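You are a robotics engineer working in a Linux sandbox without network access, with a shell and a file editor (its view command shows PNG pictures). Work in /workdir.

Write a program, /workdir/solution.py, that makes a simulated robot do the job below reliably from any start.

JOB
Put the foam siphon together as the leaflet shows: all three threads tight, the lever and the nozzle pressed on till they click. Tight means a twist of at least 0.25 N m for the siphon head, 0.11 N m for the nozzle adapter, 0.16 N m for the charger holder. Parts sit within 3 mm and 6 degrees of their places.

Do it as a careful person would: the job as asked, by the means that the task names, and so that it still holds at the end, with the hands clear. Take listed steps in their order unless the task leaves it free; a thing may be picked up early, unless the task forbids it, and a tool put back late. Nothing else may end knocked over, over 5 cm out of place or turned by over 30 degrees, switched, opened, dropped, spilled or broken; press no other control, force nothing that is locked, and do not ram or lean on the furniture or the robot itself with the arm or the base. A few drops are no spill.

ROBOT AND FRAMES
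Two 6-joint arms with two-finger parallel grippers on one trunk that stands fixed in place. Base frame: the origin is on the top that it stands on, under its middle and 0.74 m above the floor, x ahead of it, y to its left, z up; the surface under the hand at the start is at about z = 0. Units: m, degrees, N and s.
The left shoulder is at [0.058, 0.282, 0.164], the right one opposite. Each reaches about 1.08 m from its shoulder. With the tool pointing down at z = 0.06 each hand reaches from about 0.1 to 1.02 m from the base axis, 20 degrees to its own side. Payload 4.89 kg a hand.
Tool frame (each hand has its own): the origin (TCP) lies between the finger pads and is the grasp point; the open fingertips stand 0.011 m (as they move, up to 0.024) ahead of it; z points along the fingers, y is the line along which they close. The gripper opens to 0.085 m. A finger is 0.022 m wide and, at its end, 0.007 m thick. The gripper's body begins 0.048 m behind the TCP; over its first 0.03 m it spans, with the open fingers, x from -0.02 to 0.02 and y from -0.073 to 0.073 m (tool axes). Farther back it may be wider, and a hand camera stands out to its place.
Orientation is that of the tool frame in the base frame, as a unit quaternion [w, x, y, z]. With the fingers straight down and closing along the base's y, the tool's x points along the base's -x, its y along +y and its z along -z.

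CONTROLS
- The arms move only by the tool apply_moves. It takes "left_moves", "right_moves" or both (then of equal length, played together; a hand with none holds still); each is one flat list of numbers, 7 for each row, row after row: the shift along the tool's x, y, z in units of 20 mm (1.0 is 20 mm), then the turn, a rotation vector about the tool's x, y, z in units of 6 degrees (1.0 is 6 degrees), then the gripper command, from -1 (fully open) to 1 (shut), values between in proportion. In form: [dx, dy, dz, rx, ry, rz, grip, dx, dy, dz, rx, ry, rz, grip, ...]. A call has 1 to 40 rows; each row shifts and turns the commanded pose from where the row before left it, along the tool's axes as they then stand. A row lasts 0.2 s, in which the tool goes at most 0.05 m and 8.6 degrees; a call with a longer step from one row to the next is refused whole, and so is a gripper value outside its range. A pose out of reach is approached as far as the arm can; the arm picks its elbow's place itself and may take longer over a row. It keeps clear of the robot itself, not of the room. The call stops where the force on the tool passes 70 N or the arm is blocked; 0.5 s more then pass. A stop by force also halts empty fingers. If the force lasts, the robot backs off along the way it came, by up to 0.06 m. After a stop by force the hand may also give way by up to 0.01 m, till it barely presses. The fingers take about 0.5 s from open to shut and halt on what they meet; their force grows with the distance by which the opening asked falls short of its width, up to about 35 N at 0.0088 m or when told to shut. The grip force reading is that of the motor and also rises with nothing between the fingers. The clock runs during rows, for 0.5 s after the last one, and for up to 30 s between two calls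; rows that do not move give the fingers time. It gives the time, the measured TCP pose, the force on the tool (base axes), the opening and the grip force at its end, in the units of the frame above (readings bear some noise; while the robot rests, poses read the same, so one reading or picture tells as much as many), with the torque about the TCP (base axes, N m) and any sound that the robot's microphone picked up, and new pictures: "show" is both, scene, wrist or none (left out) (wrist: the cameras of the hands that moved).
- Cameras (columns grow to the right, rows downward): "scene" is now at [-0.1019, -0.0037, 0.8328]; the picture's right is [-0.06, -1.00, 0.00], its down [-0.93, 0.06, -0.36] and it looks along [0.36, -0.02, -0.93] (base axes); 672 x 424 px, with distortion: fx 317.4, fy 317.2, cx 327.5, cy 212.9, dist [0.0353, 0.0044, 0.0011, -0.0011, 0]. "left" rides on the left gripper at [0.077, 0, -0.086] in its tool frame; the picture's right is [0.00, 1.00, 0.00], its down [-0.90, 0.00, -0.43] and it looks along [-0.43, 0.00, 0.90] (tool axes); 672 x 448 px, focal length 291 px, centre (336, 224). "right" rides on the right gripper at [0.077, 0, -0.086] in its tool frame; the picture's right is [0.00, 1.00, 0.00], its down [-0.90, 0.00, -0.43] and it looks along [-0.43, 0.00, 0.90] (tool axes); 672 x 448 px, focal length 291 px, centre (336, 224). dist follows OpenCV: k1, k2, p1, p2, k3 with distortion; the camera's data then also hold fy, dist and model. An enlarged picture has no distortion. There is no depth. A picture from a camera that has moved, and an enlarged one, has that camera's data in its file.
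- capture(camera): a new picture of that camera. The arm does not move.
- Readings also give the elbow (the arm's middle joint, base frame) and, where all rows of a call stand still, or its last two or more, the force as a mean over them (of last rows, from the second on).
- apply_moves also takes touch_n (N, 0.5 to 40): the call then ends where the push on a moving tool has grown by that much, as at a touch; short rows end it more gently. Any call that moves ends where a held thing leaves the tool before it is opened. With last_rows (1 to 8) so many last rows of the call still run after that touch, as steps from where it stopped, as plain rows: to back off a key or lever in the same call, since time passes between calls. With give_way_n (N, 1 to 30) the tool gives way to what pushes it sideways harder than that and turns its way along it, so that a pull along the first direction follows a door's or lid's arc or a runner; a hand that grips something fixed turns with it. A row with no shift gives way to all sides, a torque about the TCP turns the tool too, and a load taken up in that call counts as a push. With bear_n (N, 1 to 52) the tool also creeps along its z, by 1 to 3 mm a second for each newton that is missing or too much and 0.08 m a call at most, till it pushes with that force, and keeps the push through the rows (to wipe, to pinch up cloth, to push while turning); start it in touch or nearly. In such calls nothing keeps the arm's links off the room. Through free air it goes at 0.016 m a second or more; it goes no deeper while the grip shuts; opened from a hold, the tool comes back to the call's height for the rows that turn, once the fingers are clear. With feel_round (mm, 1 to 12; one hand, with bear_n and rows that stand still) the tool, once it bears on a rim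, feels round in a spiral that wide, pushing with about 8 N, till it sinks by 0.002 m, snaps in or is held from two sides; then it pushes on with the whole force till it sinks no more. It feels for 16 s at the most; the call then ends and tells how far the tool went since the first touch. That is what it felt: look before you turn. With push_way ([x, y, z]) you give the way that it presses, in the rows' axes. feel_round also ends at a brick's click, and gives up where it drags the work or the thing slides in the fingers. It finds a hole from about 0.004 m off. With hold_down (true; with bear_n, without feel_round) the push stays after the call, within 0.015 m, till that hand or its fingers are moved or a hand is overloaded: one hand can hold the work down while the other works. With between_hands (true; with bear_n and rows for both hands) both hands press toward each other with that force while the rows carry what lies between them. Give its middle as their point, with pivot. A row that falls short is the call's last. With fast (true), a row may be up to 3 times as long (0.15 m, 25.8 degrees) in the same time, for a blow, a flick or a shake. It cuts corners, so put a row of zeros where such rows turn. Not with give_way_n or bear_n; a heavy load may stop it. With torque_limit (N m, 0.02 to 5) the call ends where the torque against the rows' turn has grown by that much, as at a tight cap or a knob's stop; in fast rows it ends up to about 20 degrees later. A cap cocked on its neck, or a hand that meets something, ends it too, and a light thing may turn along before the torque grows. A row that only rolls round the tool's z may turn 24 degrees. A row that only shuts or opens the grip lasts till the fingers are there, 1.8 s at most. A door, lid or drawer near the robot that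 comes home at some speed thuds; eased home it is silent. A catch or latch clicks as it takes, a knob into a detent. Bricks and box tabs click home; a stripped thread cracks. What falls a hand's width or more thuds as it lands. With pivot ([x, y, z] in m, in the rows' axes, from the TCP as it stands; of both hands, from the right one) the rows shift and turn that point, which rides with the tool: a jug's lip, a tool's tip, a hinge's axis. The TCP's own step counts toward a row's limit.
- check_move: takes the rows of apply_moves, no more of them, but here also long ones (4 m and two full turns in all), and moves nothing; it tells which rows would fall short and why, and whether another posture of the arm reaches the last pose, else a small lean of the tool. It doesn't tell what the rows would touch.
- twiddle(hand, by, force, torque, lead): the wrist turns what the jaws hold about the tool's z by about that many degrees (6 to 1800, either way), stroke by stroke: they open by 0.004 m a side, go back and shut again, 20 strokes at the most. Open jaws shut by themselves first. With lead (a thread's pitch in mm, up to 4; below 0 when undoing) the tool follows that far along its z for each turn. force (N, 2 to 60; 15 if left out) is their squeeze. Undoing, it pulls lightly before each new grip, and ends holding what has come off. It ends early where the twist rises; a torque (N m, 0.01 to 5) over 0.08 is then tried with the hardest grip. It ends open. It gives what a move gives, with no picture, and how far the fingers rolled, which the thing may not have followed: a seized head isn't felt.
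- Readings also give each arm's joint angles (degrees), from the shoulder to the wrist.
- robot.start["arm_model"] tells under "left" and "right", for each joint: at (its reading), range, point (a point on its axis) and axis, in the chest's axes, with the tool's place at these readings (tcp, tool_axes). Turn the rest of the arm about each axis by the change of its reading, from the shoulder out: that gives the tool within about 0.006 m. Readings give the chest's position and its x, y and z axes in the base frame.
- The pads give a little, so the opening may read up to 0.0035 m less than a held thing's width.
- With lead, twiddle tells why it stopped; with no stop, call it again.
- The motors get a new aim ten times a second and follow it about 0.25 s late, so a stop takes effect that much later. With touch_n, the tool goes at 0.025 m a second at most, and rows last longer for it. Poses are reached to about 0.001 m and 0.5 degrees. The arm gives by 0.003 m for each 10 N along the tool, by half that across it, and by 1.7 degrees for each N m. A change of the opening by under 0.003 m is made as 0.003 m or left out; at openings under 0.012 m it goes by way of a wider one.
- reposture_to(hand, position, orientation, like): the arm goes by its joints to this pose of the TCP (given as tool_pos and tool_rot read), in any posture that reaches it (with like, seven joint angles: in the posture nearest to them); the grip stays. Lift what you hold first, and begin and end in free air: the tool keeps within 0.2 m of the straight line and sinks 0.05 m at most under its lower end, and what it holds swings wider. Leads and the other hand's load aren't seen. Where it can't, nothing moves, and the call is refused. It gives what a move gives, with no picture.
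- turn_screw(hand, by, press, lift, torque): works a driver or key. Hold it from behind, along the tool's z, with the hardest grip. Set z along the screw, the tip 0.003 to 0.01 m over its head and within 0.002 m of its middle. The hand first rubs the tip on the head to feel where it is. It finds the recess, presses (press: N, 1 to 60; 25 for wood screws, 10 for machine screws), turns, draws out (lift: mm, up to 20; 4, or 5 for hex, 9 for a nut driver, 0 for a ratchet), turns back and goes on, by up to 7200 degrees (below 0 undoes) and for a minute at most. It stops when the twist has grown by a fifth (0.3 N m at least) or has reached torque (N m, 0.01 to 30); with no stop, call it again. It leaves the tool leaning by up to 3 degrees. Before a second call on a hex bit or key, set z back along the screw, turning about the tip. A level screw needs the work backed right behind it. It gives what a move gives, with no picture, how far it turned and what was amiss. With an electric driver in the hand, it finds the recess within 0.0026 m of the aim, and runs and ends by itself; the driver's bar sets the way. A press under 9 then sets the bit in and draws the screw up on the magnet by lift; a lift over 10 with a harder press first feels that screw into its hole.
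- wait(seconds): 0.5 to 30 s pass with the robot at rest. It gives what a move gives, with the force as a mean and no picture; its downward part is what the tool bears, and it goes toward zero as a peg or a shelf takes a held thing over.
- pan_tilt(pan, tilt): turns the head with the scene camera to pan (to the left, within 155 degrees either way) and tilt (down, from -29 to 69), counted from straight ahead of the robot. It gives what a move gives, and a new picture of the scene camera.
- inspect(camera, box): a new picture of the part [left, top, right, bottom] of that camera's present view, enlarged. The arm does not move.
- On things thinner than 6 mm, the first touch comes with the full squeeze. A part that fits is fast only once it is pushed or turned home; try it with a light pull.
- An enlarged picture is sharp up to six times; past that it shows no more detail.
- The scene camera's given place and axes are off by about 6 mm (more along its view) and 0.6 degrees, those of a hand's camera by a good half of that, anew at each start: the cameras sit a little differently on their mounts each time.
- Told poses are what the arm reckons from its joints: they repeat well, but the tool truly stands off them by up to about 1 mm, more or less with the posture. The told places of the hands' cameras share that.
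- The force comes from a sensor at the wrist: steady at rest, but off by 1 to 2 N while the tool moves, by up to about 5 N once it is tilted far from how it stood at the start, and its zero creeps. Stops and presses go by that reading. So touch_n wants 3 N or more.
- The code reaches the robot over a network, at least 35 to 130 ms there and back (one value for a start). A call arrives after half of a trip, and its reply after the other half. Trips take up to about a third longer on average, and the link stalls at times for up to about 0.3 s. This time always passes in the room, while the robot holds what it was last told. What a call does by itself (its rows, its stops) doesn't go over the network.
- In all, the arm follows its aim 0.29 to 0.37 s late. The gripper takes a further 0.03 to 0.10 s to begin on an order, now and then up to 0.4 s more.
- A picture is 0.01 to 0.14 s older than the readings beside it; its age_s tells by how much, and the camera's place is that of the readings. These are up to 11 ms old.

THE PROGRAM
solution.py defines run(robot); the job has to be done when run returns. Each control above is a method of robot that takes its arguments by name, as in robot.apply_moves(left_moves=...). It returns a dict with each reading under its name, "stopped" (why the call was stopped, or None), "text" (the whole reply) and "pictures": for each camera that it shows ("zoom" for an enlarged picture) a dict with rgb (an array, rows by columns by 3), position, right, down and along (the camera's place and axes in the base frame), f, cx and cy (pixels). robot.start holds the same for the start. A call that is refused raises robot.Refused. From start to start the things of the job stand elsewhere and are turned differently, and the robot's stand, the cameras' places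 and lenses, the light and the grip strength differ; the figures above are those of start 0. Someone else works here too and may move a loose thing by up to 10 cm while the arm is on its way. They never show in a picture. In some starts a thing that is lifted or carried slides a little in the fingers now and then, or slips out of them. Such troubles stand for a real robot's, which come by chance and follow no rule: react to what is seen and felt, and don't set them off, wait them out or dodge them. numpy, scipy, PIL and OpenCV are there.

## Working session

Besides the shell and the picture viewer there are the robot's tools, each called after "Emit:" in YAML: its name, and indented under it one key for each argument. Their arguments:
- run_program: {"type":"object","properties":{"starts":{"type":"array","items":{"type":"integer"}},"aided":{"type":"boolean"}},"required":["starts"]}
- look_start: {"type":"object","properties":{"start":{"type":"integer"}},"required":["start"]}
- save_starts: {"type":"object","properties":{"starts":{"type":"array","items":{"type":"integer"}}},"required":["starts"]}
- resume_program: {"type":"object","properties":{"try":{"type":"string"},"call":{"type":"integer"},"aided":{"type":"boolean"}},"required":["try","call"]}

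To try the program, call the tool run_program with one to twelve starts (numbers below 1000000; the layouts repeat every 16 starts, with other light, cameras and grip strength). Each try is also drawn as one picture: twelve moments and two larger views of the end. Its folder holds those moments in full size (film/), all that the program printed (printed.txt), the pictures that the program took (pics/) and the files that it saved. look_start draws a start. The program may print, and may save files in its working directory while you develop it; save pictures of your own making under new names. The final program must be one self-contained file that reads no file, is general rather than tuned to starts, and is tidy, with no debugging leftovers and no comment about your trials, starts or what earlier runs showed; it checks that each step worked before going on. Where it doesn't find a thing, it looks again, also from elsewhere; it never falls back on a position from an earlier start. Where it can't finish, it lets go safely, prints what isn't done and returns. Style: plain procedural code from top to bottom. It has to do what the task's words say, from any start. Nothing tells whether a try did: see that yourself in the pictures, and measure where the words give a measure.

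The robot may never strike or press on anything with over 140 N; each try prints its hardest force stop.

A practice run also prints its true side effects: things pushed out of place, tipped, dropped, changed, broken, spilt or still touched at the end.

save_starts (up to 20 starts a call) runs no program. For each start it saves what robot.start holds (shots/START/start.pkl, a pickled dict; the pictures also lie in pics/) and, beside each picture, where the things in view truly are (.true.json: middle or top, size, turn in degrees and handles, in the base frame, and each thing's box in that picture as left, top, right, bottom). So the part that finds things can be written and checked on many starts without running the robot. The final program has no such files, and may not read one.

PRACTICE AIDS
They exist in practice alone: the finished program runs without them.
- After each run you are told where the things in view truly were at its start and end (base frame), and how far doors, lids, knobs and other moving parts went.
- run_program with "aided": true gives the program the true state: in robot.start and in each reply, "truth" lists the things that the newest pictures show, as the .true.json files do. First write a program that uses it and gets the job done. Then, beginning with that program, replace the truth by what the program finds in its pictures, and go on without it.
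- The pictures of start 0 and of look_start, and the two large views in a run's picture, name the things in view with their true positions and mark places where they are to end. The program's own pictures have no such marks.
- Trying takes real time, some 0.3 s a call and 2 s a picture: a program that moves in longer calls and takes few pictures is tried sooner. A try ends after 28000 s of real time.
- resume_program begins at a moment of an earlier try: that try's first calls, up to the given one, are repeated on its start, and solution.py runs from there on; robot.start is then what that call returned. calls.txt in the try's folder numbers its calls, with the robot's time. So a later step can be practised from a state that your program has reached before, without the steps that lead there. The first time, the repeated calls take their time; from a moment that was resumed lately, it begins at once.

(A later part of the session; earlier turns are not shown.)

```bash
cd /workdir; cat dev/p5_look.py dev/p6_find.py
```

```text
# ---------------------------------------------------------------- looking

def look(hand, box=None):
    """A new view from a hand's camera, enlarged to a box of its picture if one is given."""
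    if box is None:
        return make_view(hand, W.robot.capture(camera=hand)["pictures"][hand])
    return make_view(hand, W.robot.inspect(camera=hand, box=[int(edge) for edge in box])["pictures"]["zoom"])


def pad_views(hand):
    """Enlarged views of the open finger pads, as seen in the tool frame."""
    views = [look(hand, box) for box in ((130, 250, 310, 410), (362, 250, 542, 410))]
    for view in views:
        view.tool = np.eye(4)
    return views


def true_camera(hand, views):
    """Find how the camera sits on its mount from where it sees the pads. Gives how clearly they showed."""
    W.mount[hand] = W.told_mount[hand]
    guesses = [search(PADS, shift(0, 0, z), views, grid(0.001, 0.013, 0.013, 0.001), 0.001)[0] for z in np.arange(-0.015, 0.016, 0.003)]
    fits = [fit(PADS, guess, views, (0.005, 0.005, 0.005, 1, 1, 1), (0.001, 0.0005, 0.00025, 0.00015), None, 0.0005) for guess in guesses]
    pads, agreement = max(fits, key=lambda result: result[1])
    W.mount[hand] = inverse(pads) @ W.told_mount[hand]
    note("pads", hand, round(agreement, 2))  #D
    return agreement


# Tints as shares of red and green, how far they may be off, and brightness relative to the table.
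TINTS = {"red": (0.70, 0.15, 0.22, 0.08, 1.4), "blue": (0.14, 0.32, 0.07, 0.7, 1.4), "navy": (0.13, 0.28, 0.08, 0.25, 0.7),
         "green": (0.21, 0.53, 0.12, 0.25, 1.5), "gold": (0.50, 0.39, 0.11, 0.15, 1.8), "black": (0.31, 0.32, 0.09, 0, 0.3),
         "dark": (0.33, 0.33, 0.09, 0, 0.62), "white": (0.34, 0.335, 0.04, 1.3, 9), "shiny": (0.34, 0.33, 0.08, 0, 9)}
TABLE_STEP = 0.003


def balls_of(names):
    return np.vstack([np.zeros((0, 4))] + [moved(W.pose[name], SHAPES[name].balls) for name in names if name in W.pose])


def paint_box(image, view, pose, box, value):
    corners = project(view, apply(pose, list(itertools.product(*box.T))))
    cv2.fillConvexPoly(image, cv2.convexHull(np.clip(corners, -5000, 5000).astype(np.int32)), value)


def free_map(view, blockers):
    """Where a picture shows neither the robot nor these balls."""
    free = np.ones(view.rgb.shape[:2], np.float32)
    for box in hand_boxes(view.opening)[:-1]:
        paint_box(free, view, view.tool, box + [[-0.001], [0.001]], 0)
    balls = np.vstack([view.robot, blockers])
    depths = apply(inverse(camera_of(view)), balls[:, :3])[:, 2]
    balls, depths = balls[depths > 0.05], depths[depths > 0.05]
    for pixel, radius in zip(project(view, balls[:, :3]).astype(int).tolist(), view.f * balls[:, 3] / depths):
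        cv2.circle(free, pixel, int(1.15 * radius + 1), 0, -1)
    return free


def tint_map(view, tint):
    """Where a picture has a tint that is not just that of a rack."""
    racks = tuple(rack for rack in ("black rack", "white rack") if rack in W.pose)
    if (tint, racks) not in view.edges:
        rgb = cv2.GaussianBlur(view.rgb.astype(np.float32), (0, 0), 0.6) / W.table_colour[view.hand] + np.float32(0.03)
        light = rgb.mean(2)
        red, green, off, darkest, brightest = TINTS[tint]
        found = np.hypot(rgb[..., 0] / 3 / light - red, rgb[..., 1] / 3 / light - green) < off
        found &= (light > darkest) & (light < brightest)
        kernel = np.ones((2 * int(view.f / 200) + 3,) * 2, np.uint8)
        if tint == "shiny":
            glints, streaks = (cv2.morphologyEx(light, way, kernel) for way in (cv2.MORPH_TOPHAT, cv2.MORPH_BLACKHAT))
            found &= (glints > 0.09) | (streaks > 0.12) | (light > 1.9) | (rgb[..., 0] > 1.13 * rgb[..., 2])
        for rack in racks:
            plate = np.zeros(light.shape, np.uint8)
            paint_box(plate, view, W.pose[rack], SHAPES[rack].solids[0].box * 1.02, 1)
            if plate.any():
                ratio = light / np.median(light[plate > 0])
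                found &= (plate == 0) | (ratio > 1.3 if rack == "black rack" else np.abs(ratio - 0.98) > 0.09)
        found = found.astype(np.float32)
        view.edges[tint, racks] = cv2.morphologyEx(found, cv2.MORPH_CLOSE, kernel, iterations=2) if tint == "shiny" else found
    return view.edges[tint, racks]


def likely_places(name, views):
    """Places on the table where the views agree on a patch of a thing's tint and size, the best first.

    After a mishap, fainter patches count too, and so does the strip between the leaflet and the wall.
    """
    shape, far = SHAPES[name], 0.7 if W.tries else 0.6
    cells = np.dstack(np.meshgrid(np.arange(-0.06, far, TABLE_STEP), np.arange(-0.62, 0.6, TABLE_STEP), shape.height))
    blockers = balls_of(set(W.pose) - {name})
    tinted, seen = 0, 0.7
    for view in views:
        pixels = project(view, cells)
        free = sample(free_map(view, blockers[blockers[:, 2] > 0.008] + (0, 0, 0, 0.003)), pixels) * in_frame(view, pixels)
        tinted, seen = tinted + free * sample(tint_map(view, shape.tint), pixels), seen + free
    width = max(0.2 * min(shape.size, 0.06 if name in PARTS else 0.2) / TABLE_STEP, 1)
    patch = cv2.GaussianBlur(tinted / seen, (0, 0), width) - cv2.GaussianBlur(tinted / seen, (0, 0), 3 * width)
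    peaks = patch == cv2.dilate(patch, np.ones((2 * int(2 * width) + 1,) * 2))
    peaks &= patch > 0.3 * patch.max() / (1 + W.tries)
    places = np.c_[cells[peaks], patch[peaks]][np.argsort(-patch[peaks])]
    taken = np.vstack([blockers, MAST] + [(*shoulder(hand)[:2], 0.02, 0.09) for hand in HANDS])
    taken = taken[(taken[:, 2] > 0.008) & ((taken[:, 2] < 0.05) | (taken[:, 0] > 0.4))]
    return places[(cdist(places[:, :2], taken[:, :2]) - taken[:, 3]).min(1) > (name != "gasket") * 0.11 - 0.1]


def on_table(pose):
    return shift(*pose[:2, 3], 0) @ turn("z", heading(pose[:3, 0]))


def past_plates(points):
    """How far points lie outside the racks' plates; below zero on a plate."""
    past = [(np.abs(apply(inverse(W.pose[rack]), points)[..., :2]) - SHAPES[rack].solids[0].box[1, :2]).max(-1)
            for rack in ("black rack", "white rack") if rack in W.pose]
    return np.min(past, axis=0, initial=1)


def support_height(point):
    """The height of the table, or of the rack's plate, under a point."""
    return PLATE * (past_plates(point) < 0)


def set_down(name, pose):
    """The pose raised or lowered till the thing touches what is under it."""
    under = support_height(middle_of(name, pose))
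    if name == "gasket" and "black rack" in W.pose and abs(pose[2, 2]) > 0.98:
        pedestal = W.pose["black rack"] @ SHAPES["black rack"].solids[3].pose
        under = 0.02 if np.linalg.norm(pedestal[:2, 3] - pose[:2, 3]) < 0.016 else under
    return raised(pose, under - apply(pose, SHAPES[name].corners)[:, 2].min())


def settled(name, pose):
    """A measured pose made exact, if it is all but one in which the thing rests."""
    middle = middle_of(name, pose)
    for rest in SHAPES[name].rests:
        up = pose[:3, :3] @ rest[2, :3]
        if angle(up, UP) < 3.5:
            level = set_down(name, shift(*middle) @ twist(np.r_[0, 0, 0, np.cross(up, UP)]) @ shift(*-middle) @ pose)
            return level if abs(middle_of(name, level)[2] - middle[2]) < 0.003 else pose
    return pose


def resting_poses(name, place, rest):
    """The poses in which a thing may rest on one of its sides at a place."""
    shape = SHAPES[name]
    round_on_end = len(shape.solids) == 1 and shape.solids[0].profile is not None and abs(rest[2, 2]) > 0.99
    yaws = [0] if round_on_end else np.arange(0, 360, 15 if name in PARTS else 6)
    return [set_down(name, shift(*place) @ turn("z", yaw) @ rest @ shift(*-shape.middle)) for yaw in yaws]


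def middle_of(name, pose=None):
    return apply(W.pose[name] if pose is None else pose, SHAPES[name].middle)


def clearest(views, point, blockers, count):
    """The views that show a point from nearest by."""
    def shows(view):
        eye, to_tool = camera_of(view)[:3, 3], inverse(view.tool)
        return (in_frame(view, project(view, point), 15)
                and not behind_balls(np.vstack([blockers, view.robot]), point[None], eye)[0]
                and not behind_boxes(hand_boxes(view.opening)[:-1], apply(to_tool, point[None]), apply(to_tool, eye))[0])
    return sorted(filter(shows, views), key=lambda view: np.linalg.norm(camera_of(view)[:3, 3] - point) / view.f)[:count]


def tint_share(name, pose, views):
    """How much of a thing at this pose would have its tint."""
    points = moved(pose, SHAPES[name].balls)[None, :, :3]
    return np.mean([sample(tint_map(view, SHAPES[name].tint), project(view, points)).mean() for view in views])


def poses_at(name, place, views, rests, reach):
    """The poses near a place in which a thing matches the views best, each with its merit."""
    shape, blockers = SHAPES[name], balls_of(set(PARTS) - {name})
    views = clearest(views, place, blockers, 5 if name in PARTS else 8)
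    if len(views) < 1 + (name in PARTS):
        return []
    step = reach / 8
    found = [search(shape, pose, views, grid(step, reach, reach), step, blockers, shape.tint)
             for rest in rests for pose in resting_poses(name, place, rest)]
    fits = []
    for pose, _ in sorted(found, key=lambda guess: -guess[1])[:6]:
        pose, _ = search(shape, pose, views, grid(0.002, 0.004, 0.004, 0.008 if name in PARTS else 0), 0.002, blockers, shape.tint)
        spread = (0.004, 0.004, 0.004, 8, 8, 8) if name in PARTS else (0.01, 0.01, 0.0002, 0.1, 0.1, 5)
        pose, agreement = fit(shape, pose, views, spread, (0.004, 0.003, 0.002, 0.0015), blockers, shape.size / 25)
        fits.append((pose, agreement * min(1, 1.25 * tint_share(name, pose, views))))
    return sorted(fits, key=lambda result: -result[1])


def find_leaflet(views):
    """The leaflet stands beyond the parts and faces the robot."""
    shape, blockers = SHAPES["leaflet"], np.zeros((0, 4))
    views = [view for view in views if camera_of(view)[0, 3] > 0.24]
    found = [search(shape, shift(0.58, y, 0) @ turn("z", yaw), views, grid(0.006, 0.09, 0.06), 0.006, blockers)
             for y in np.arange(-0.24, 0.37, 0.12) for yaw in range(-120, -59, 3)]
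    fits = [fit(shape, pose, views, (0.01, 0.01, 0.0002, 0.1, 0.1, 3), (0.008, 0.005, 0.003), blockers, 0.008)
            for pose, _ in sorted(found, key=lambda guess: -guess[1])[:4]]
    return max(fits, key=lambda result: result[1])[0]


# ---------------------------------------------------------------- finding things

# Where the left hand looks over the table from (x, y, yaw, pitch); the right hand mirrors it.
LOOKOUTS = ((0.33, 0.10, 0, 0), (0.36, -0.10, -90, 0), (0.30, -0.30, -90, 0), (0.20, -0.12, -180, 0),
            (0.22, -0.20, -135, -20), (0.36, 0.06, -180, 0))
MORE_LOOKOUTS = ((0.33, -0.05, 30, 0), (0.40, 0.30, -45, 0), (0.36, 0.30, 45, 0), (0.33, 0.25, 150, 0))


def lookouts(hand, places=LOOKOUTS):
    """Bring a hand to each of its lookouts in turn, with the other arm out of the way."""
    park(OTHER[hand])
    for x, y, yaw, pitch in places:
        pose = shift(x, SIDE[hand] * y, travel_height()) @ turn("z", SIDE[hand] * yaw) @ turn("y", -pitch) @ DOWN
        if reached(hand, pose):
            yield pose


def candidates(name, views, rests):
    """Poses that a thing may have by these views, the likeliest first."""
    reach = 0.024 if name in ("gasket", "bottle") else 0.016 if name in PARTS else 0.04
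    found = []
    for place in likely_places(name, views)[:4 + 2 * W.tries]:
        best = poses_at(name, place[:3], views, rests, reach)[:1]
        found += [(merit + 0.5 * place[3], pose) for pose, merit in best]
        if best and best[0][1] > 0.6:
            break
    return [pose for _, pose in sorted(found, key=lambda result: -result[0])]


def survey():
    """Set both cameras true and find all that stands on the table."""
    for hand in HANDS:
        straight(hand, raised(W.tool[hand], max(0.01, 0.36 - W.tool[hand][2, 3])))
    park("left" if W.tool["left"][1, 3] + W.tool["right"][1, 3] > 0 else "right")
    views = []
    for hand in HANDS:
        own, pads = [], []
        for _ in lookouts(hand):
            own.append(look(hand))
            pads += pad_views(hand) if len(own) in (2, 4) else []
        if len(pads) < 2 or true_camera(hand, pads) < 0.35:
            raise Trouble(f"the {hand} camera can't be set true")
        W.table_colour[hand] = np.median([view.rgb[:270:4, ::4] for view in own], (0, 1, 2)).astype(np.float32)
        views += own
    W.pose["leaflet"] = on_table(find_leaflet(views))
    for name in ("blue rack", "black rack", "white rack", "bottle", "gasket", "nozzle", "charger", "holder", "head",
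                 "sieve", "lever", "valve", "adapter"):
        for pose in candidates(name, views, SHAPES[name].rests[:3 if name == "lever" else 1])[:1]:
            W.pose[name] = settled(name, pose) if name in SEATS else on_table(pose)
            if name == "blue rack":
                W.pose["soda gun"] = shift(*pose[:3, 3]) @ turn("z", -90)


def zoom(hand, balls, margin):
    """An enlarged view of these balls and a margin round them."""
    lens = W.lens[hand]
    local = apply(inverse(W.tool[hand] @ W.mount[hand]), balls[:, :3])
    pixels = (lens["cx"], lens["cy"]) + lens["f"] * local[:, :2] / local[:, 2:]
    widths = lens["f"] * (balls[:, 3:] + margin) / local[:, 2:]
    frame = np.array(lens["rgb"].shape[1::-1])
    low, high = np.clip((pixels - widths).min(0), 0, frame), np.clip((pixels + widths).max(0), 0, frame)
    half = frame * np.clip(((high - low) / frame).max(), 1 / 6, 1) / 2
    middle = np.clip((low + high) / 2, half, frame - half)
    return look(hand, (*(middle - half), *(middle + half)))


def by_effort(hand, poses):
    """The poses that an arm reaches, the nearest to its posture first."""
    postures = [(joints_for(hand, pose), pose) for pose in poses]
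    efforts = [(np.abs(q - W.q[hand]) @ JOINT_WEIGHTS, pose) for q, pose in postures if q is not None]
    return [pose for _, pose in sorted(efforts, key=lambda item: item[0])]


def view_from(hand, target, tilts, earlier=()):
    """Bring a camera to where it sees the target's balls freely, and from another side than before.

    It takes a poorer or a farther view where there is no room for a good one. Tells whether it found any.
    """
    point, balls, load = target[:, :3].mean(0), obstacles(hand), load_of(hand)
    blockers = balls[(cdist(balls[:, :3], target[:, :3]) - target[:, 3]).min(1) > 0.001]
    frames = [shift(*point) @ turn("z", yaw) @ turn("x", roll) @ turn("y", -tilt) @ DOWN
              for yaw in range(0, 360, 20) for roll in (0, 25, -25) for tilt in tilts]

    def is_fit(pose, most_hidden, least_apart):
        eye = (pose @ W.mount[hand])[:3, 3]
        return (all(angle(eye - point, camera_of(view)[:3, 3] - point) >= least_apart for view in earlier)
                and behind_balls(blockers, target[:, :3], eye).mean() < most_hidden
                and room(hand, pose, W.opening[hand], balls, load) > 0.015)

    for distance, *demands in ((0.175, 0.02, 45), (0.175, 0.25, 27), (0.23, 0.25, 27), (0.175, 0.5, 18), (0.29, 0.25, 27),
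                               (0.29, 0.5, 18), (0.175, 1.1, 18)):
        aim = apply(W.mount[hand], distance * unit(np.array([0, -0.16, 1])))
        fitting = (pose for pose in by_effort(hand, [frame @ shift(*-aim) for frame in frames]) if is_fit(pose, *demands))
        if any(reached(hand, pose) for pose in itertools.islice(fitting, 0, 12, 4)):
            return True
    return False


FINE = (0.002, 0.0012, 0.0007, 0.0004, 0.0003)
NOTHING = np.zeros((0, 4))


def mouth_merit(pose, views):
    """How well the views bear out the holder's mouth where this pose has it: as a dark bore in a lighter rim."""
    ring, merit = np.array([[turn("z", spin)[:3, 0] for spin in range(0, 360, 15)]]), 0
    for view in views:
        if angle(camera_of(view)[:3, 3] - pose[:3, 3], -pose[:3, 2]) < 80:
            bore, rim = (np.median(sample(view.rgb, project(view, apply(pose, r * ring)))) + 5 for r in (0.008, 0.0132))
            merit += 0.3 * np.clip(np.log(rim / bore) - 0.8, -0.5, 0.5)
    return merit


def best_pose(name, views):
    """The pose near the expected one that matches close views of a part best, and how well it does."""
    shape, blockers = SHAPES[name], balls_of(set(W.pose) - {name})

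    def fitted(guess):
        pose, agreement = fit(shape, guess, views, (0.003, 0.003, 0.003, 8, 8, 8), (0.003, *FINE[:3]), blockers)
        return pose, agreement * min(1, tint_share(name, pose, views) / 0.4)

    guesses = [W.pose[name], search(shape, W.pose[name], views, grid(0.002, 0.008, 0.008, 0.008), 0.002, blockers)[0]]
    if middle_of(name)[2] < 0.1:
        guesses += [pose for pose, _ in poses_at(name, middle_of(name), views, shape.rests, 0.01)]
    best = max(map(fitted, guesses), key=lambda result: result[1])
    if name != "holder":
        return best
    other_way_round = fitted(best[0] @ shift(*2 * shape.middle) @ ON_TOP)
    return max(best, other_way_round, key=lambda result: result[1] + mouth_merit(result[0], views))


def seen_closely(hand, name):
    """Measure a part from two sides, where it is thought to be. Tells whether it is there."""
    views = []
    while len(views) < 2:
        if not view_from(hand, balls_of([name]), (0, 15, 30), views):
            return False
        views.append(zoom(hand, balls_of([name]), 0.02))
    pose, agreement = best_pose(name, views)
    found = agreement > (0.45 if middle_of(name)[2] < 0.1 else 0.55)
    if found:
        W.pose[name] = settled(name, pose)
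    note("close", name, round(agreement, 2), views=views)  #D
    return found


def hunt(name):
    """Look over the whole table for a lost thing, from ever more places. Gives the poses that it may have."""
    views, tried = [], []
    last_seen = W.pose[name][1, 3] if name in W.pose else 0
    for places, hand in itertools.product((LOOKOUTS, MORE_LOOKOUTS), sorted(HANDS, key=lambda hand: SIDE[hand] * last_seen)):
        views += [look(hand) for _ in lookouts(hand, places)]
        for pose in candidates(name, views, SHAPES[name].rests)[:2 if len(views) <= len(LOOKOUTS) else 4]:
            if all(np.linalg.norm(middle_of(name, pose) - place) > 0.005 for place in tried):
                tried.append(middle_of(name, pose))
                yield hand, pose
```

```bash
cd /workdir; cat dev/p7_grasp.py
```

```text
# ---------------------------------------------------------------- picking up and handing over

def pinch(frames, width, past, most_lean=180):
    """Places for the fingers: they close on a width (mm) along a frame's y and reach this far past its origin."""
    return SimpleNamespace(frames=frames, width=width / 1000, past=past / 1000, most_lean=most_lean)


def flat_pinch(frame, width, past):
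    return pinch([frame, frame @ turn("z", 180)], width, past)


def round_pinch(height, width, past, aside=0.0, most_lean=180):
    frames = [turn("z", spin) @ shift(0, aside / 1000, height / 1000) for spin in range(0, 360, 10)]
    return pinch(frames, width, past, most_lean)


def end_pinch(length, past):
    return flat_pinch(shift(0, 0, length / 2000) @ ON_SIDE, length, past)


# The soft gasket stays round when it is taken by its wall. On its peg, only a light grip round it fits.
BY_WALL = round_pinch(2.5, 10.3, 2.5, aside=16.9, most_lean=0)
LIGHTLY = round_pinch(2.5, 44.2, 12.5)
# A part is put in by its first pinch, from above. From any other, it is handed over to the one before.
PINCHES = {
    "bottle": [],
    "sieve": [round_pinch(33, 30, 5), round_pinch(6, 32, 8)],
    "gasket": [BY_WALL],
    "head": [round_pinch(28, 58, 12), round_pinch(0, 58, 5)],
    "valve": [round_pinch(20, 12.2, 4.5), round_pinch(1, 7, 4)],
    "adapter": [round_pinch(20, 20.8, 6), round_pinch(3, 20.8, 7)],
    "lever": [flat_pinch(shift(0, -0.005, 0.01) @ turn("z", 90), 16, 6),
              flat_pinch(SHAPES["lever"].solids[1].pose @ shift(0, -0.034, 0) @ turn("y", 90) @ turn("z", 90), 4.2, 6.5),
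              flat_pinch(shift(0, 0, 0.008) @ turn("z", 90), 16, 5)],
    "charger": [round_pinch(50, 17.8, 10), round_pinch(24, 17.8, 7)],
    "holder": [round_pinch(50, 30, 10), round_pinch(20, 30, 10)],
    "nozzle": [round_pinch(26, 16, 8), round_pinch(4, 16, 6)]}
# A part that can't be taken so where it is, is first moved to a free place, by any of those pinches or by these.
MOVING_PINCHES = {
    "bottle": [round_pinch(138, 45, 7.5), round_pinch(85, 58, 10)],
    "gasket": [LIGHTLY],
    "valve": [end_pinch(24, 4)],
    "adapter": [end_pinch(36, 7)],
    "lever": [end_pinch(16, 6)],
    "charger": [end_pinch(65, 6)],
    "holder": [end_pinch(60, 10)],
    "nozzle": [end_pinch(42, 6)]}
MOVE_ONLY = -1
FINGER_ROOM = 0.011
BACK = shift(0, 0, -0.06)


def grasps(place, level):
    """The poses of the tool, in a part's frame, for a pinch."""
    leans = range(-180, 180, 15) if level else (0, 15, -15, 30, -30)
    rolls = (0, 10, -10) if level == MOVE_ONLY and len(place.frames) == 2 else (0,)
    return [frame @ turn("y", lean) @ turn("x", roll) @ DOWN @ shift(0, 0, place.past - fingertip(place.width))
            for lean in leans if abs(lean) <= place.most_lean for frame in place.frames for roll in rolls]


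def hand_edges(opening):
    """Points along the edges of a hand's boxes, as balls."""
    shares = np.array([np.roll((share, a, b), k) for share in np.linspace(0, 1, 8)
                       for a, b, k in itertools.product((0, 1), (0, 1), range(3))])
    boxes = hand_boxes(opening)
    points = (boxes[:, :1] + shares * (boxes[:, 1:] - boxes[:, :1])).reshape(-1, 3)
    return np.c_[points, np.zeros(len(points))]


def next_grasps(name, level, grasp):
    """How the other hand can take over a part that is held by a grasp at this level, the roomiest ways first."""
    giving, taking = PINCHES[name][level], PINCHES[name][level - 1]
    held = np.vstack([moved(grasp, hand_edges(giving.width + FINGER_ROOM)), SHAPES[name].balls - (0, 0, 0, 0.001)])
    boxes, found = hand_boxes(taking.width + FINGER_ROOM), []
    for other in grasps(taking, level - 1):
        if 55 < angle(grasp[:3, 2], other[:3, 2]) < 140:
            gap = min(gap_to_boxes(boxes, other @ shift(0, 0, -back), held).min() for back in (0, 0.015))
            lean = min(angle(other[:3, 2], side * taking.frames[0][:3, 2]) for side in (1, -1))
            found += [(min(gap, 0.005) - 0.0001 * lean, other)] if gap > 0.002 else []
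    return [other for _, other in sorted(found, key=lambda item: -item[0])]


def lack_of_height(tool, width, margin=0.0):
    """How far the open fingers, widened by a margin, would dip into the table or a rack's plate."""
    across = np.array([width / 2 - margin, (width + FINGER_ROOM) / 2 + 0.006 + margin])
    tips = np.array(list(itertools.product((-0.011, 0, 0.011), [*across, *-across], fingertip(width) - np.array([0, 0.01]))))
    return max(support_height(wide) - tip[2] for tip, wide in zip(apply(tool, tips), apply(tool, tips * (1 + margin / 0.011, 1, 1))))


def above_support(tool, width, gap=0.0015):
    """The pose raised, if need be, till the fingertips clear what is under them."""
    return raised(tool, max(lack_of_height(tool, width) + gap, 0))


def ways_to_pick(name, takers):
    """Hand, level, pinch and grasp for each way to pick a part up as it lies and get it to one of the takers, the best first."""
    pose = W.pose[name]
    own = moved(pose, SHAPES[name].balls) - (0, 0, 0, 0.003)
    balls = {hand: np.vstack([obstacles(hand, [name], PARKED), own]) for hand in HANDS}
    for level, places in [(level, [place]) for level, place in enumerate(PINCHES[name])] \
            + [(MOVE_ONLY, PINCHES[name] + MOVING_PINCHES.get(name, []))]:
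        hands = HANDS if level == MOVE_ONLY else [OTHER[hand] if level % 2 else hand for hand in takers]
        ways = []
        for place, grasp in ((place, grasp) for place in places for grasp in grasps(place, level)):
            tool = pose @ grasp
            lean = angle(tool[:3, 2], -UP)
            if lean > (62 if level == MOVE_ONLY else 48) or abs(tool[2, 1]) > (0.4 if level == 0 else 0.2):
                continue
            tool = above_support(tool, place.width)
            lift = tool[2, 3] - (pose @ grasp)[2, 3]
            for hand in hands if place.past + lift * tool[2, 2] > min(0.002, place.past - 0.0016) and lift < 0.012 else ():
                gap = min(room(hand, tool @ way, place.width + FINGER_ROOM, balls[hand]) for way in (np.eye(4), BACK))
                if gap > 0.001:
                    q = joints_for(hand, tool)
                    cost = lean + 3000 * lift + 4000 * max(lack_of_height(tool, place.width, 0.004), 0) - 8000 * min(gap, 0.004)
                    cost += 0.03 * abs(q[5]) + 0.1 * abs(q[2] - 95) + 0.02 * abs(q[0] - W.q[hand][0])
                    ways.append((cost + 12 * min(W.tries, 3) * W.dice.random(), hand, place, inverse(pose) @ tool))
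        for _, hand, place, grasp in sorted(ways, key=lambda way: way[0]):
            if level < 1 or next_grasps(name, level, grasp):
                yield hand, level, place, grasp


def joined(poses, covers=()):
    """One shape made of several parts at these poses, of which some may only be covers."""
    solids = {name: [SimpleNamespace(**{**vars(solid), "pose": pose @ solid.pose}) for solid in SHAPES[name].solids]
              for name, pose in poses.items()}
    return shape(*[solid for name in poses if name not in covers for solid in solids[name]],
                 covers=[solid for name in covers for solid in solids[name]])


def check_load(hand):
    """See that the load is still in the fingers, and follow it if it has slid down or swung between them."""
    name = W.held[hand]
    pads = shift(0, 0, fingertip(W.opening[hand]) - 0.005) @ turn("y", -37)  # with z along the camera's line of sight
    load = joined({name: inverse(pads) @ W.grip[hand]})
    view = zoom(hand, moved(W.tool[hand] @ pads, load.balls), 0.012)
    frame = view.tool @ pads
    pose, agreement = fit(load, frame, [view], (0.0002, 0.0003, 0.0001, 0.3, 0.3, 0.3), FINE[1:], NOTHING, 0.0008)
    slides = np.arange(-0.006, 0.016, 0.001)[:, None] * (frame[2, 1] * frame[:3, 1] - UP)
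    guesses = sorted((search(load, frame @ turn("y", swing), [view], slides, 0.001, NOTHING) for swing in range(-40, 41, 8)),
                     key=lambda guess: -guess[1])
    loose = 4 if name == "gasket" else 0.5
    fits = [fit(load, guess, [view], (0.002, 0.0004, 0.0002, loose, 4, loose), FINE, NOTHING, 0.0008)
            for guess in [frame] + [guess for guess, _ in guesses[:3]]]
    slid = max(fits, key=lambda result: result[1])
    note("load", name, round(agreement, 2), round(slid[1], 2), mm(pads @ inverse(frame) @ slid[0] @ inverse(pads)), views=[view])  #D
    if slid[1] > agreement + 0.12:
        pose, agreement = slid
    if agreement < 0.3 or W.opening[hand] < 0.002:
        W.held[hand], W.pose[name] = None, set_down(name, W.pose[name])
        raise Trouble(f"the {name} has left the fingers")
    W.grip[hand] = inverse(view.tool) @ pose @ inverse(pads) @ W.grip[hand]
    W.pose[name] = W.tool[hand] @ W.grip[hand]


def squeeze_lightly(hand, width):
    """Close the fingers just so far that they hold a soft ring, which would twist out of a firm grip."""
    asked = width - 0.001
    for tries in range(8):
        if tries:
            set_fingers(hand, width + 0.004)
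        force = set_fingers(hand, asked)[hand + "_gripper_force"]
        note("light", asked, force, W.opening[hand])  #D
        if 0.6 < force < 2.2 or W.opening[hand] < width - 0.004:
            return
        asked += np.clip((force - 1.3) / 5000, -0.0002, 0.001)


def close_on(hand, name, place, grasp):
    """Shut the fingers on a part, which centres it between them."""
    if place is LIGHTLY:
        squeeze_lightly(hand, place.width)
    else:
        set_fingers(hand, 0)
    width = W.opening[hand]
    if not -0.004 < width - place.width < 0.003:
        del W.pose[name]
        let_go(hand, max(place.width - width, 0) + FINGER_ROOM)
        raise Trouble(f"the fingers closed to {width:.3f} m on the {name}")
    grip = inverse(W.tool[hand]) @ W.pose[name]
    W.held[hand], W.grip[hand] = name, shift(0, -(grip @ grasp)[1, 3], 0) @ grip


def let_go(hand, width=FINGER_ROOM):
    """Open the fingers a little and draw the hand back."""
    W.held[hand] = None
    set_fingers(hand, min(W.opening[hand] + width, FULL_OPENING))
    straight(hand, W.tool[hand] @ BACK)


def reach_in(hand, goal, distance=0.03):
    """Go along the fingers to a pose, the last of the way ready to stop at a touch."""
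    straight(hand, goal @ shift(0, 0, -distance))
    straight(hand, goal, touch_n=5)
    if miss(W.tool[hand], goal)[0] > 0.002:
        note("met", mm(inverse(goal) @ W.tool[hand]), W.q[hand], W.reply[hand + "_contact_force"], extra())  #D
        straight(hand, W.tool[hand] @ BACK)
        raise Trouble(f"the {hand} hand met something on its way in")


def pick(hand, name, place, grasp):
    set_fingers(hand, place.width + FINGER_ROOM)
    travel(hand, W.pose[name] @ grasp @ BACK)
    frame = shift(*middle_of(name))
    pose, agreement = fit(joined({name: inverse(frame) @ W.pose[name]}), frame, [zoom(hand, balls_of([name]), 0.01)],
                          (0.0015, 0.0015, 0.0001, 0.1, 0.1, 2), FINE, balls_of(set(W.pose) - {name}))
    note("hover", name, round(agreement, 2), mm(inverse(frame) @ pose), views=[D.last])  #D
    if agreement < 0.33:
        raise Trouble(f"the {name} is no longer where it was")
    W.pose[name] = pose @ inverse(frame) @ W.pose[name]
    reach_in(hand, W.pose[name] @ grasp)
    if place is BY_WALL:
        straight(hand, W.tool[hand] @ shift(0, 0, 0.0025), 0.0005, touch_n=3)
    close_on(hand, name, place, grasp)
    straight(hand, W.tool[hand] @ BACK, 0.04)
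    check_load(hand)


def ways_to_meet(giver, grasp, opening):
    """Poses for the giver's tool at which the other hand can take its load by this grasp, the lowest first."""
    taker, name = OTHER[giver], W.held[giver]
    giving = inverse(W.grip[giver])
    frame = shift(*SHAPES[name].middle)
    frame[:3, 1], frame[:3, 2] = unit(giving[:3, 2] - grasp[:3, 2]), -unit(giving[:3, 2] + grasp[:3, 2])
    frame[:3, 0] = np.cross(frame[:3, 1], frame[:3, 2])
    for height in np.linspace(0.1, 0.4, 500):
        x, y, yaw, lean, tip = W.dice.uniform(-1, 1, 5) * (0.11, 0.22, 50, 35, 15) + (0.33, 0, 90 + 90 * SIDE[giver], 0, 0)
        pose = shift(x, y, height) @ turn("z", yaw) @ turn("y", lean) @ turn("x", tip) @ inverse(frame)
        tools = {giver: pose @ giving, taker: pose @ grasp}
        q = {hand: [joints_for(hand, tools[hand] @ way) for way in (np.eye(4), BACK)] for hand in HANDS}
        if all(a is not None and b is not None and np.abs(a - b).max() < 20 for a, b in q.values()):
            if all(clearance(hand, q[hand][1], opening, obstacles(hand, [name], q[OTHER[hand]][0])) > 0.003
                   and clearance(hand, q[hand][0], opening, obstacles(hand, [name], PARKED)) > 0.02 for hand in HANDS):
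                yield tools[giver]


def meet(giver, level):
    """Bring the giver's load in front of the other hand. Gives the grasp by which that can take it."""
    taker, name = OTHER[giver], W.held[giver]
    for grasp in next_grasps(name, level, inverse(W.grip[giver]))[:24:2]:
        for tool in itertools.islice(ways_to_meet(giver, grasp, W.asked[taker]), 2):
            if reached(giver, tool) and reached(taker, W.pose[name] @ grasp @ BACK):
                return grasp
    raise Trouble(f"no way to hand the {name} over")


def hand_over(giver, level):
    """Pass a load to the other hand, once both cameras have seen how it sits."""
    taker, name = OTHER[giver], W.held[giver]
    place = PINCHES[name][level - 1]
    set_fingers(taker, place.width + FINGER_ROOM)
    for _ in range(3):
        grasp = meet(giver, level)
        expected = W.pose[name]
        check_load(giver)
        views = [zoom(hand, balls_of([name]), 0.01) for hand in (taker, giver)]
        pose, agreement = fit(SHAPES[name], W.pose[name], views, (0.003, 0.003, 0.003, 4, 4, 4), (0.003, 0.002, 0.0012), NOTHING)
        note("meet", name, round(agreement, 2), mm(inverse(expected) @ pose), views=views)  #D
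        if agreement < 0.55:
            break
        pose, _ = fit(SHAPES[name], pose, views[:1], (0.0004, 0.0004, 0.0004, 0.1, 0.1, 0.1), FINE[1:], NOTHING)
        W.pose[name], W.grip[giver] = pose, inverse(W.tool[giver]) @ pose
        if np.linalg.norm(middle_of(name) - middle_of(name, expected)) < 0.0025:
            reach_in(taker, pose @ grasp, 0.035)
            close_on(taker, name, place, grasp)
            let_go(giver)
            return check_load(taker)
    raise Trouble(f"the {name} doesn't sit still in the fingers")


def things_about(name):
    """All that stands round a part, as balls, but for the racks' plates."""
    things = np.vstack([MAST, balls_of(set(W.pose) - {name})] + [(*shoulder(arm)[:2], 0.02, 0.08) for arm in HANDS])
    return things[~is_plate(things)]


def free_spots(name, near, enough, keep_clear=NOTHING):
    """Spots for a part, the best first: with enough room round them, more beside tall things, and near a point."""
    things = np.vstack([things_about(name), keep_clear] + [(*shoulder(arm), 0.18) for arm in HANDS])
    spots = grid(0.02, 0.14, 0.32) + (0.32, 0, 0)
    free = (cdist(spots[:, :2], things[:, :2]) - things[:, 3] - 0.08 * (things[:, 2] > 0.07)).min(1, initial=enough)
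    free = np.minimum(free, np.abs(past_plates(spots)) + 0.005 if name == "gasket" else past_plates(spots))
    return spots[np.argsort(0.1 * np.linalg.norm(spots[:, :2] - near[:2], axis=1) - free)[:20]]


def lay_down(hand, spots=None):
    """Put the load down at the first of these spots that the hand can get to."""
    name, grasp = W.held[hand], inverse(W.grip[hand])
    rest = ON_FOOT if name == "bottle" else min(SHAPES[name].rests, key=lambda rest: (rest @ grasp)[2, 2])
    spots = free_spots(name, middle_of(name), 0.04 if name == "gasket" else 0.06) if spots is None else spots
    for drop, spot in itertools.product((0, 0.005), spots):
        poses = [set_down(name, shift(*spot) @ turn("z", yaw) @ rest @ shift(*-SHAPES[name].middle)) for yaw in range(0, 360, 30)]
        for tool in by_effort(hand, [raised(above_support(pose @ grasp, W.opening[hand], 0.0005), drop) for pose in poses]):
            if room(hand, tool, W.opening[hand] + FINGER_ROOM, obstacles(hand)) > 0.002 and reached(hand, tool @ BACK):
                straight(hand, tool @ shift(0, 0, -0.02))
                straight(hand, raised(tool, -0.001), 0.002, touch_n=4)
                note("laid", name, spot)  #D
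                let_go(hand)
                W.pose[name] = set_down(name, W.pose[name])
                return
    raise Trouble(f"no room to lay the {name} down")


def whereabouts(name, takers):
    """Hands and poses with which to look for a part: where it was, all over the table, and in its seat.

    The seat comes first if the part may have dropped into it.
    """
    def from_both_hands(poses):
        for W.pose[name] in poses:
            pose = W.pose[name]
            nearest = next(ways_to_pick(name, takers), ("left" if pose[1, 3] > 0 else "right",))[0]
            for hand in (nearest, OTHER[nearest]):
                park(OTHER[hand])
                set_fingers(hand, FULL_OPENING)
                yield hand, pose

    last = [W.pose[name]] if name in W.pose else []
    seated = [on_axis(name, SEATS[name].rest)] if name in SEATS and W.tries else []
    near = [seat for seat in seated for pose in last if np.linalg.norm((seat - pose)[:2, 3]) < 0.06]
    return itertools.chain(from_both_hands(near or last), hunt(name), from_both_hands(seated))


def locate(name, takers):
    """Find out just how a part lies."""
    for hand, W.pose[name] in whereabouts(name, takers):
        if seen_closely(hand, name):
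            return
    W.pose.pop(name, None)
    raise Trouble(f"the {name} is nowhere to be seen")


def ways_out(name):
    """Shifts by which a part can slide over what it lies on, those to the most room first."""
    own, things = balls_of([name]), things_about(name)
    things = things[cdist(things[:, :3], own[:, :3]).min(1) < 0.3]
    on_plate = past_plates(middle_of(name)) < 0

    def gap(way):
        to_things = (cdist(own[:, :3] + way, things[:, :3]) - own[:, 3:] - things[:, 3]).min(initial=1)
        return to_things if on_plate else min(to_things, (past_plates(own[:, :3] + way) - own[:, 3]).min())

    least = min(gap(0 * UP), 0) - 0.001
    ways = np.array([length * turn("z", yaw)[:3, 0] for yaw in range(0, 360, 15) for length in (0.03, 0.05, 0.08)])
    spots = middle_of(name) + ways
    free = (cdist(spots[:, :2], things[:, :2]) - things[:, 3] - 0.03 * (things[:, 2] > 0.07)).min(1, initial=0.06)
    costs = 0.1 * np.linalg.norm(spots - (0.3, 0, 0), axis=1) - np.minimum(free, np.abs(past_plates(spots)) + 0.01)
    return [way for way in ways[np.argsort(costs)] if all(gap(share * way) > least for share in np.linspace(0.1, 1, 10))]


def catches(name):
    """Poses and openings at which closing fingers would somehow catch a part, those that catch the most of it first."""
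    own, found = balls_of([name]), []
    radius, reach = own[:, 3], 0.008 if name == "gasket" else FULL_OPENING
    for _ in range(4000):
        yaw, lean, roll, aside = W.dice.uniform(-1, 1, 4) * (180, 60, 20, 0.009)
        tool = shift(*W.dice.choice(own)[:3]) @ turn("z", yaw) @ turn("y", lean) @ turn("x", roll) @ DOWN @ shift(aside, 0, -0.015)
        x, y, _ = apply(inverse(tool), own[:, :3]).T
        amid = (np.abs(x) < 0.011 + radius) & (np.abs(y) < reach)
        low, high = (y - radius)[amid].min(), (y + radius)[amid].max()
        width = min(high - low, FULL_OPENING - FINGER_ROOM)
        tool = above_support(tool @ shift(0, (low + high) / 2, 0), width, 0.0005)
        x, y, z = apply(inverse(tool), own[:, :3]).T
        caught = amid & (np.abs(x) < 0.01) & (z < fingertip(width) - 0.2 * radius)
        if caught.any():
            found.append((caught.mean() - 0.005 * abs(roll) - 3 * (width - np.ptp(y[caught])), tool, width + 0.008))
    return [way[1:] for way in sorted(found, key=lambda way: -way[0])]


def ways_to_drag(name):
    """Hand, pose, opening and shift for each way to drag a part."""
    own, ways = balls_of([name]) - (0, 0, 0, 0.0005), ways_out(name)[:12]
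    balls = {hand: obstacles(hand, [name], PARKED) for hand in HANDS}
    for (tool, opening), hand in itertools.product(catches(name), HANDS):
        if all(room(hand, tool @ way, opening, np.vstack([balls[hand], own])) > 0.0005 for way in (np.eye(4), BACK)):
            clear = (way for way in ways if all(room(hand, shift(*share * way) @ tool @ back, opening, balls[hand]) > 0
                                                for share, back in ((0.3, np.eye(4)), (0.6, np.eye(4)), (1, np.eye(4)), (1, BACK))))
            yield from ((hand, tool, opening, way) for way in itertools.islice(clear, 1))


def drag(name):
    """Take a part that can't be picked up where it lies between the fingers anyhow, and drag it into the open."""
    for hand, tool, opening, way in itertools.islice(ways_to_drag(name), 6 * (middle_of(name)[2] < 0.1)):
        park(OTHER[hand])
        set_fingers(hand, opening)
        if reached(hand, tool @ BACK):
            reach_in(hand, tool)
            set_fingers(hand, 0)
            note("drag", name, hand, round(angle(tool[:3, 2], -UP)), round(opening, 3), W.opening[hand], way)  #D
            straight(hand, shift(*way) @ raised(tool, 0.001), 0.005, touch_n=12)
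            W.pose[name] = set_down(name, shift(*(W.tool[hand] - tool)[:3, 3]) @ W.pose[name])
            return let_go(hand, 0.008)
    W.pose.pop(name)
    raise Trouble(f"no way to take hold of the {name}")


def pick_up(name, takers):
    """Find a part and pick it up in the best way there is. Gives the hand and the level of its pinch."""
    for _ in range(3):
        locate(name, takers)
        for hand, level, place, grasp in ways_to_pick(name, takers):
            note("way", hand, level, round(angle((W.pose[name] @ grasp)[:3, 2], -UP)), round(place.width * 1000))  #D
            park(OTHER[hand])
            pick(hand, name, place, grasp)
            return hand, level
        drag(name)
    raise Trouble(f"the {name} can't be got into the open")


def fetch(name, takers):
    """Get a part by its first pinch into the hand of one of the takers."""
    hand, level = pick_up(name, takers)
    if level == MOVE_ONLY:
        lay_down(hand)
        hand, level = pick_up(name, takers)
    if level == MOVE_ONLY:
        raise Trouble(f"the {name} can't be got into a fit grip")
    for level in range(level, 0, -1):
        hand_over(hand, level)
        hand = OTHER[hand]
```

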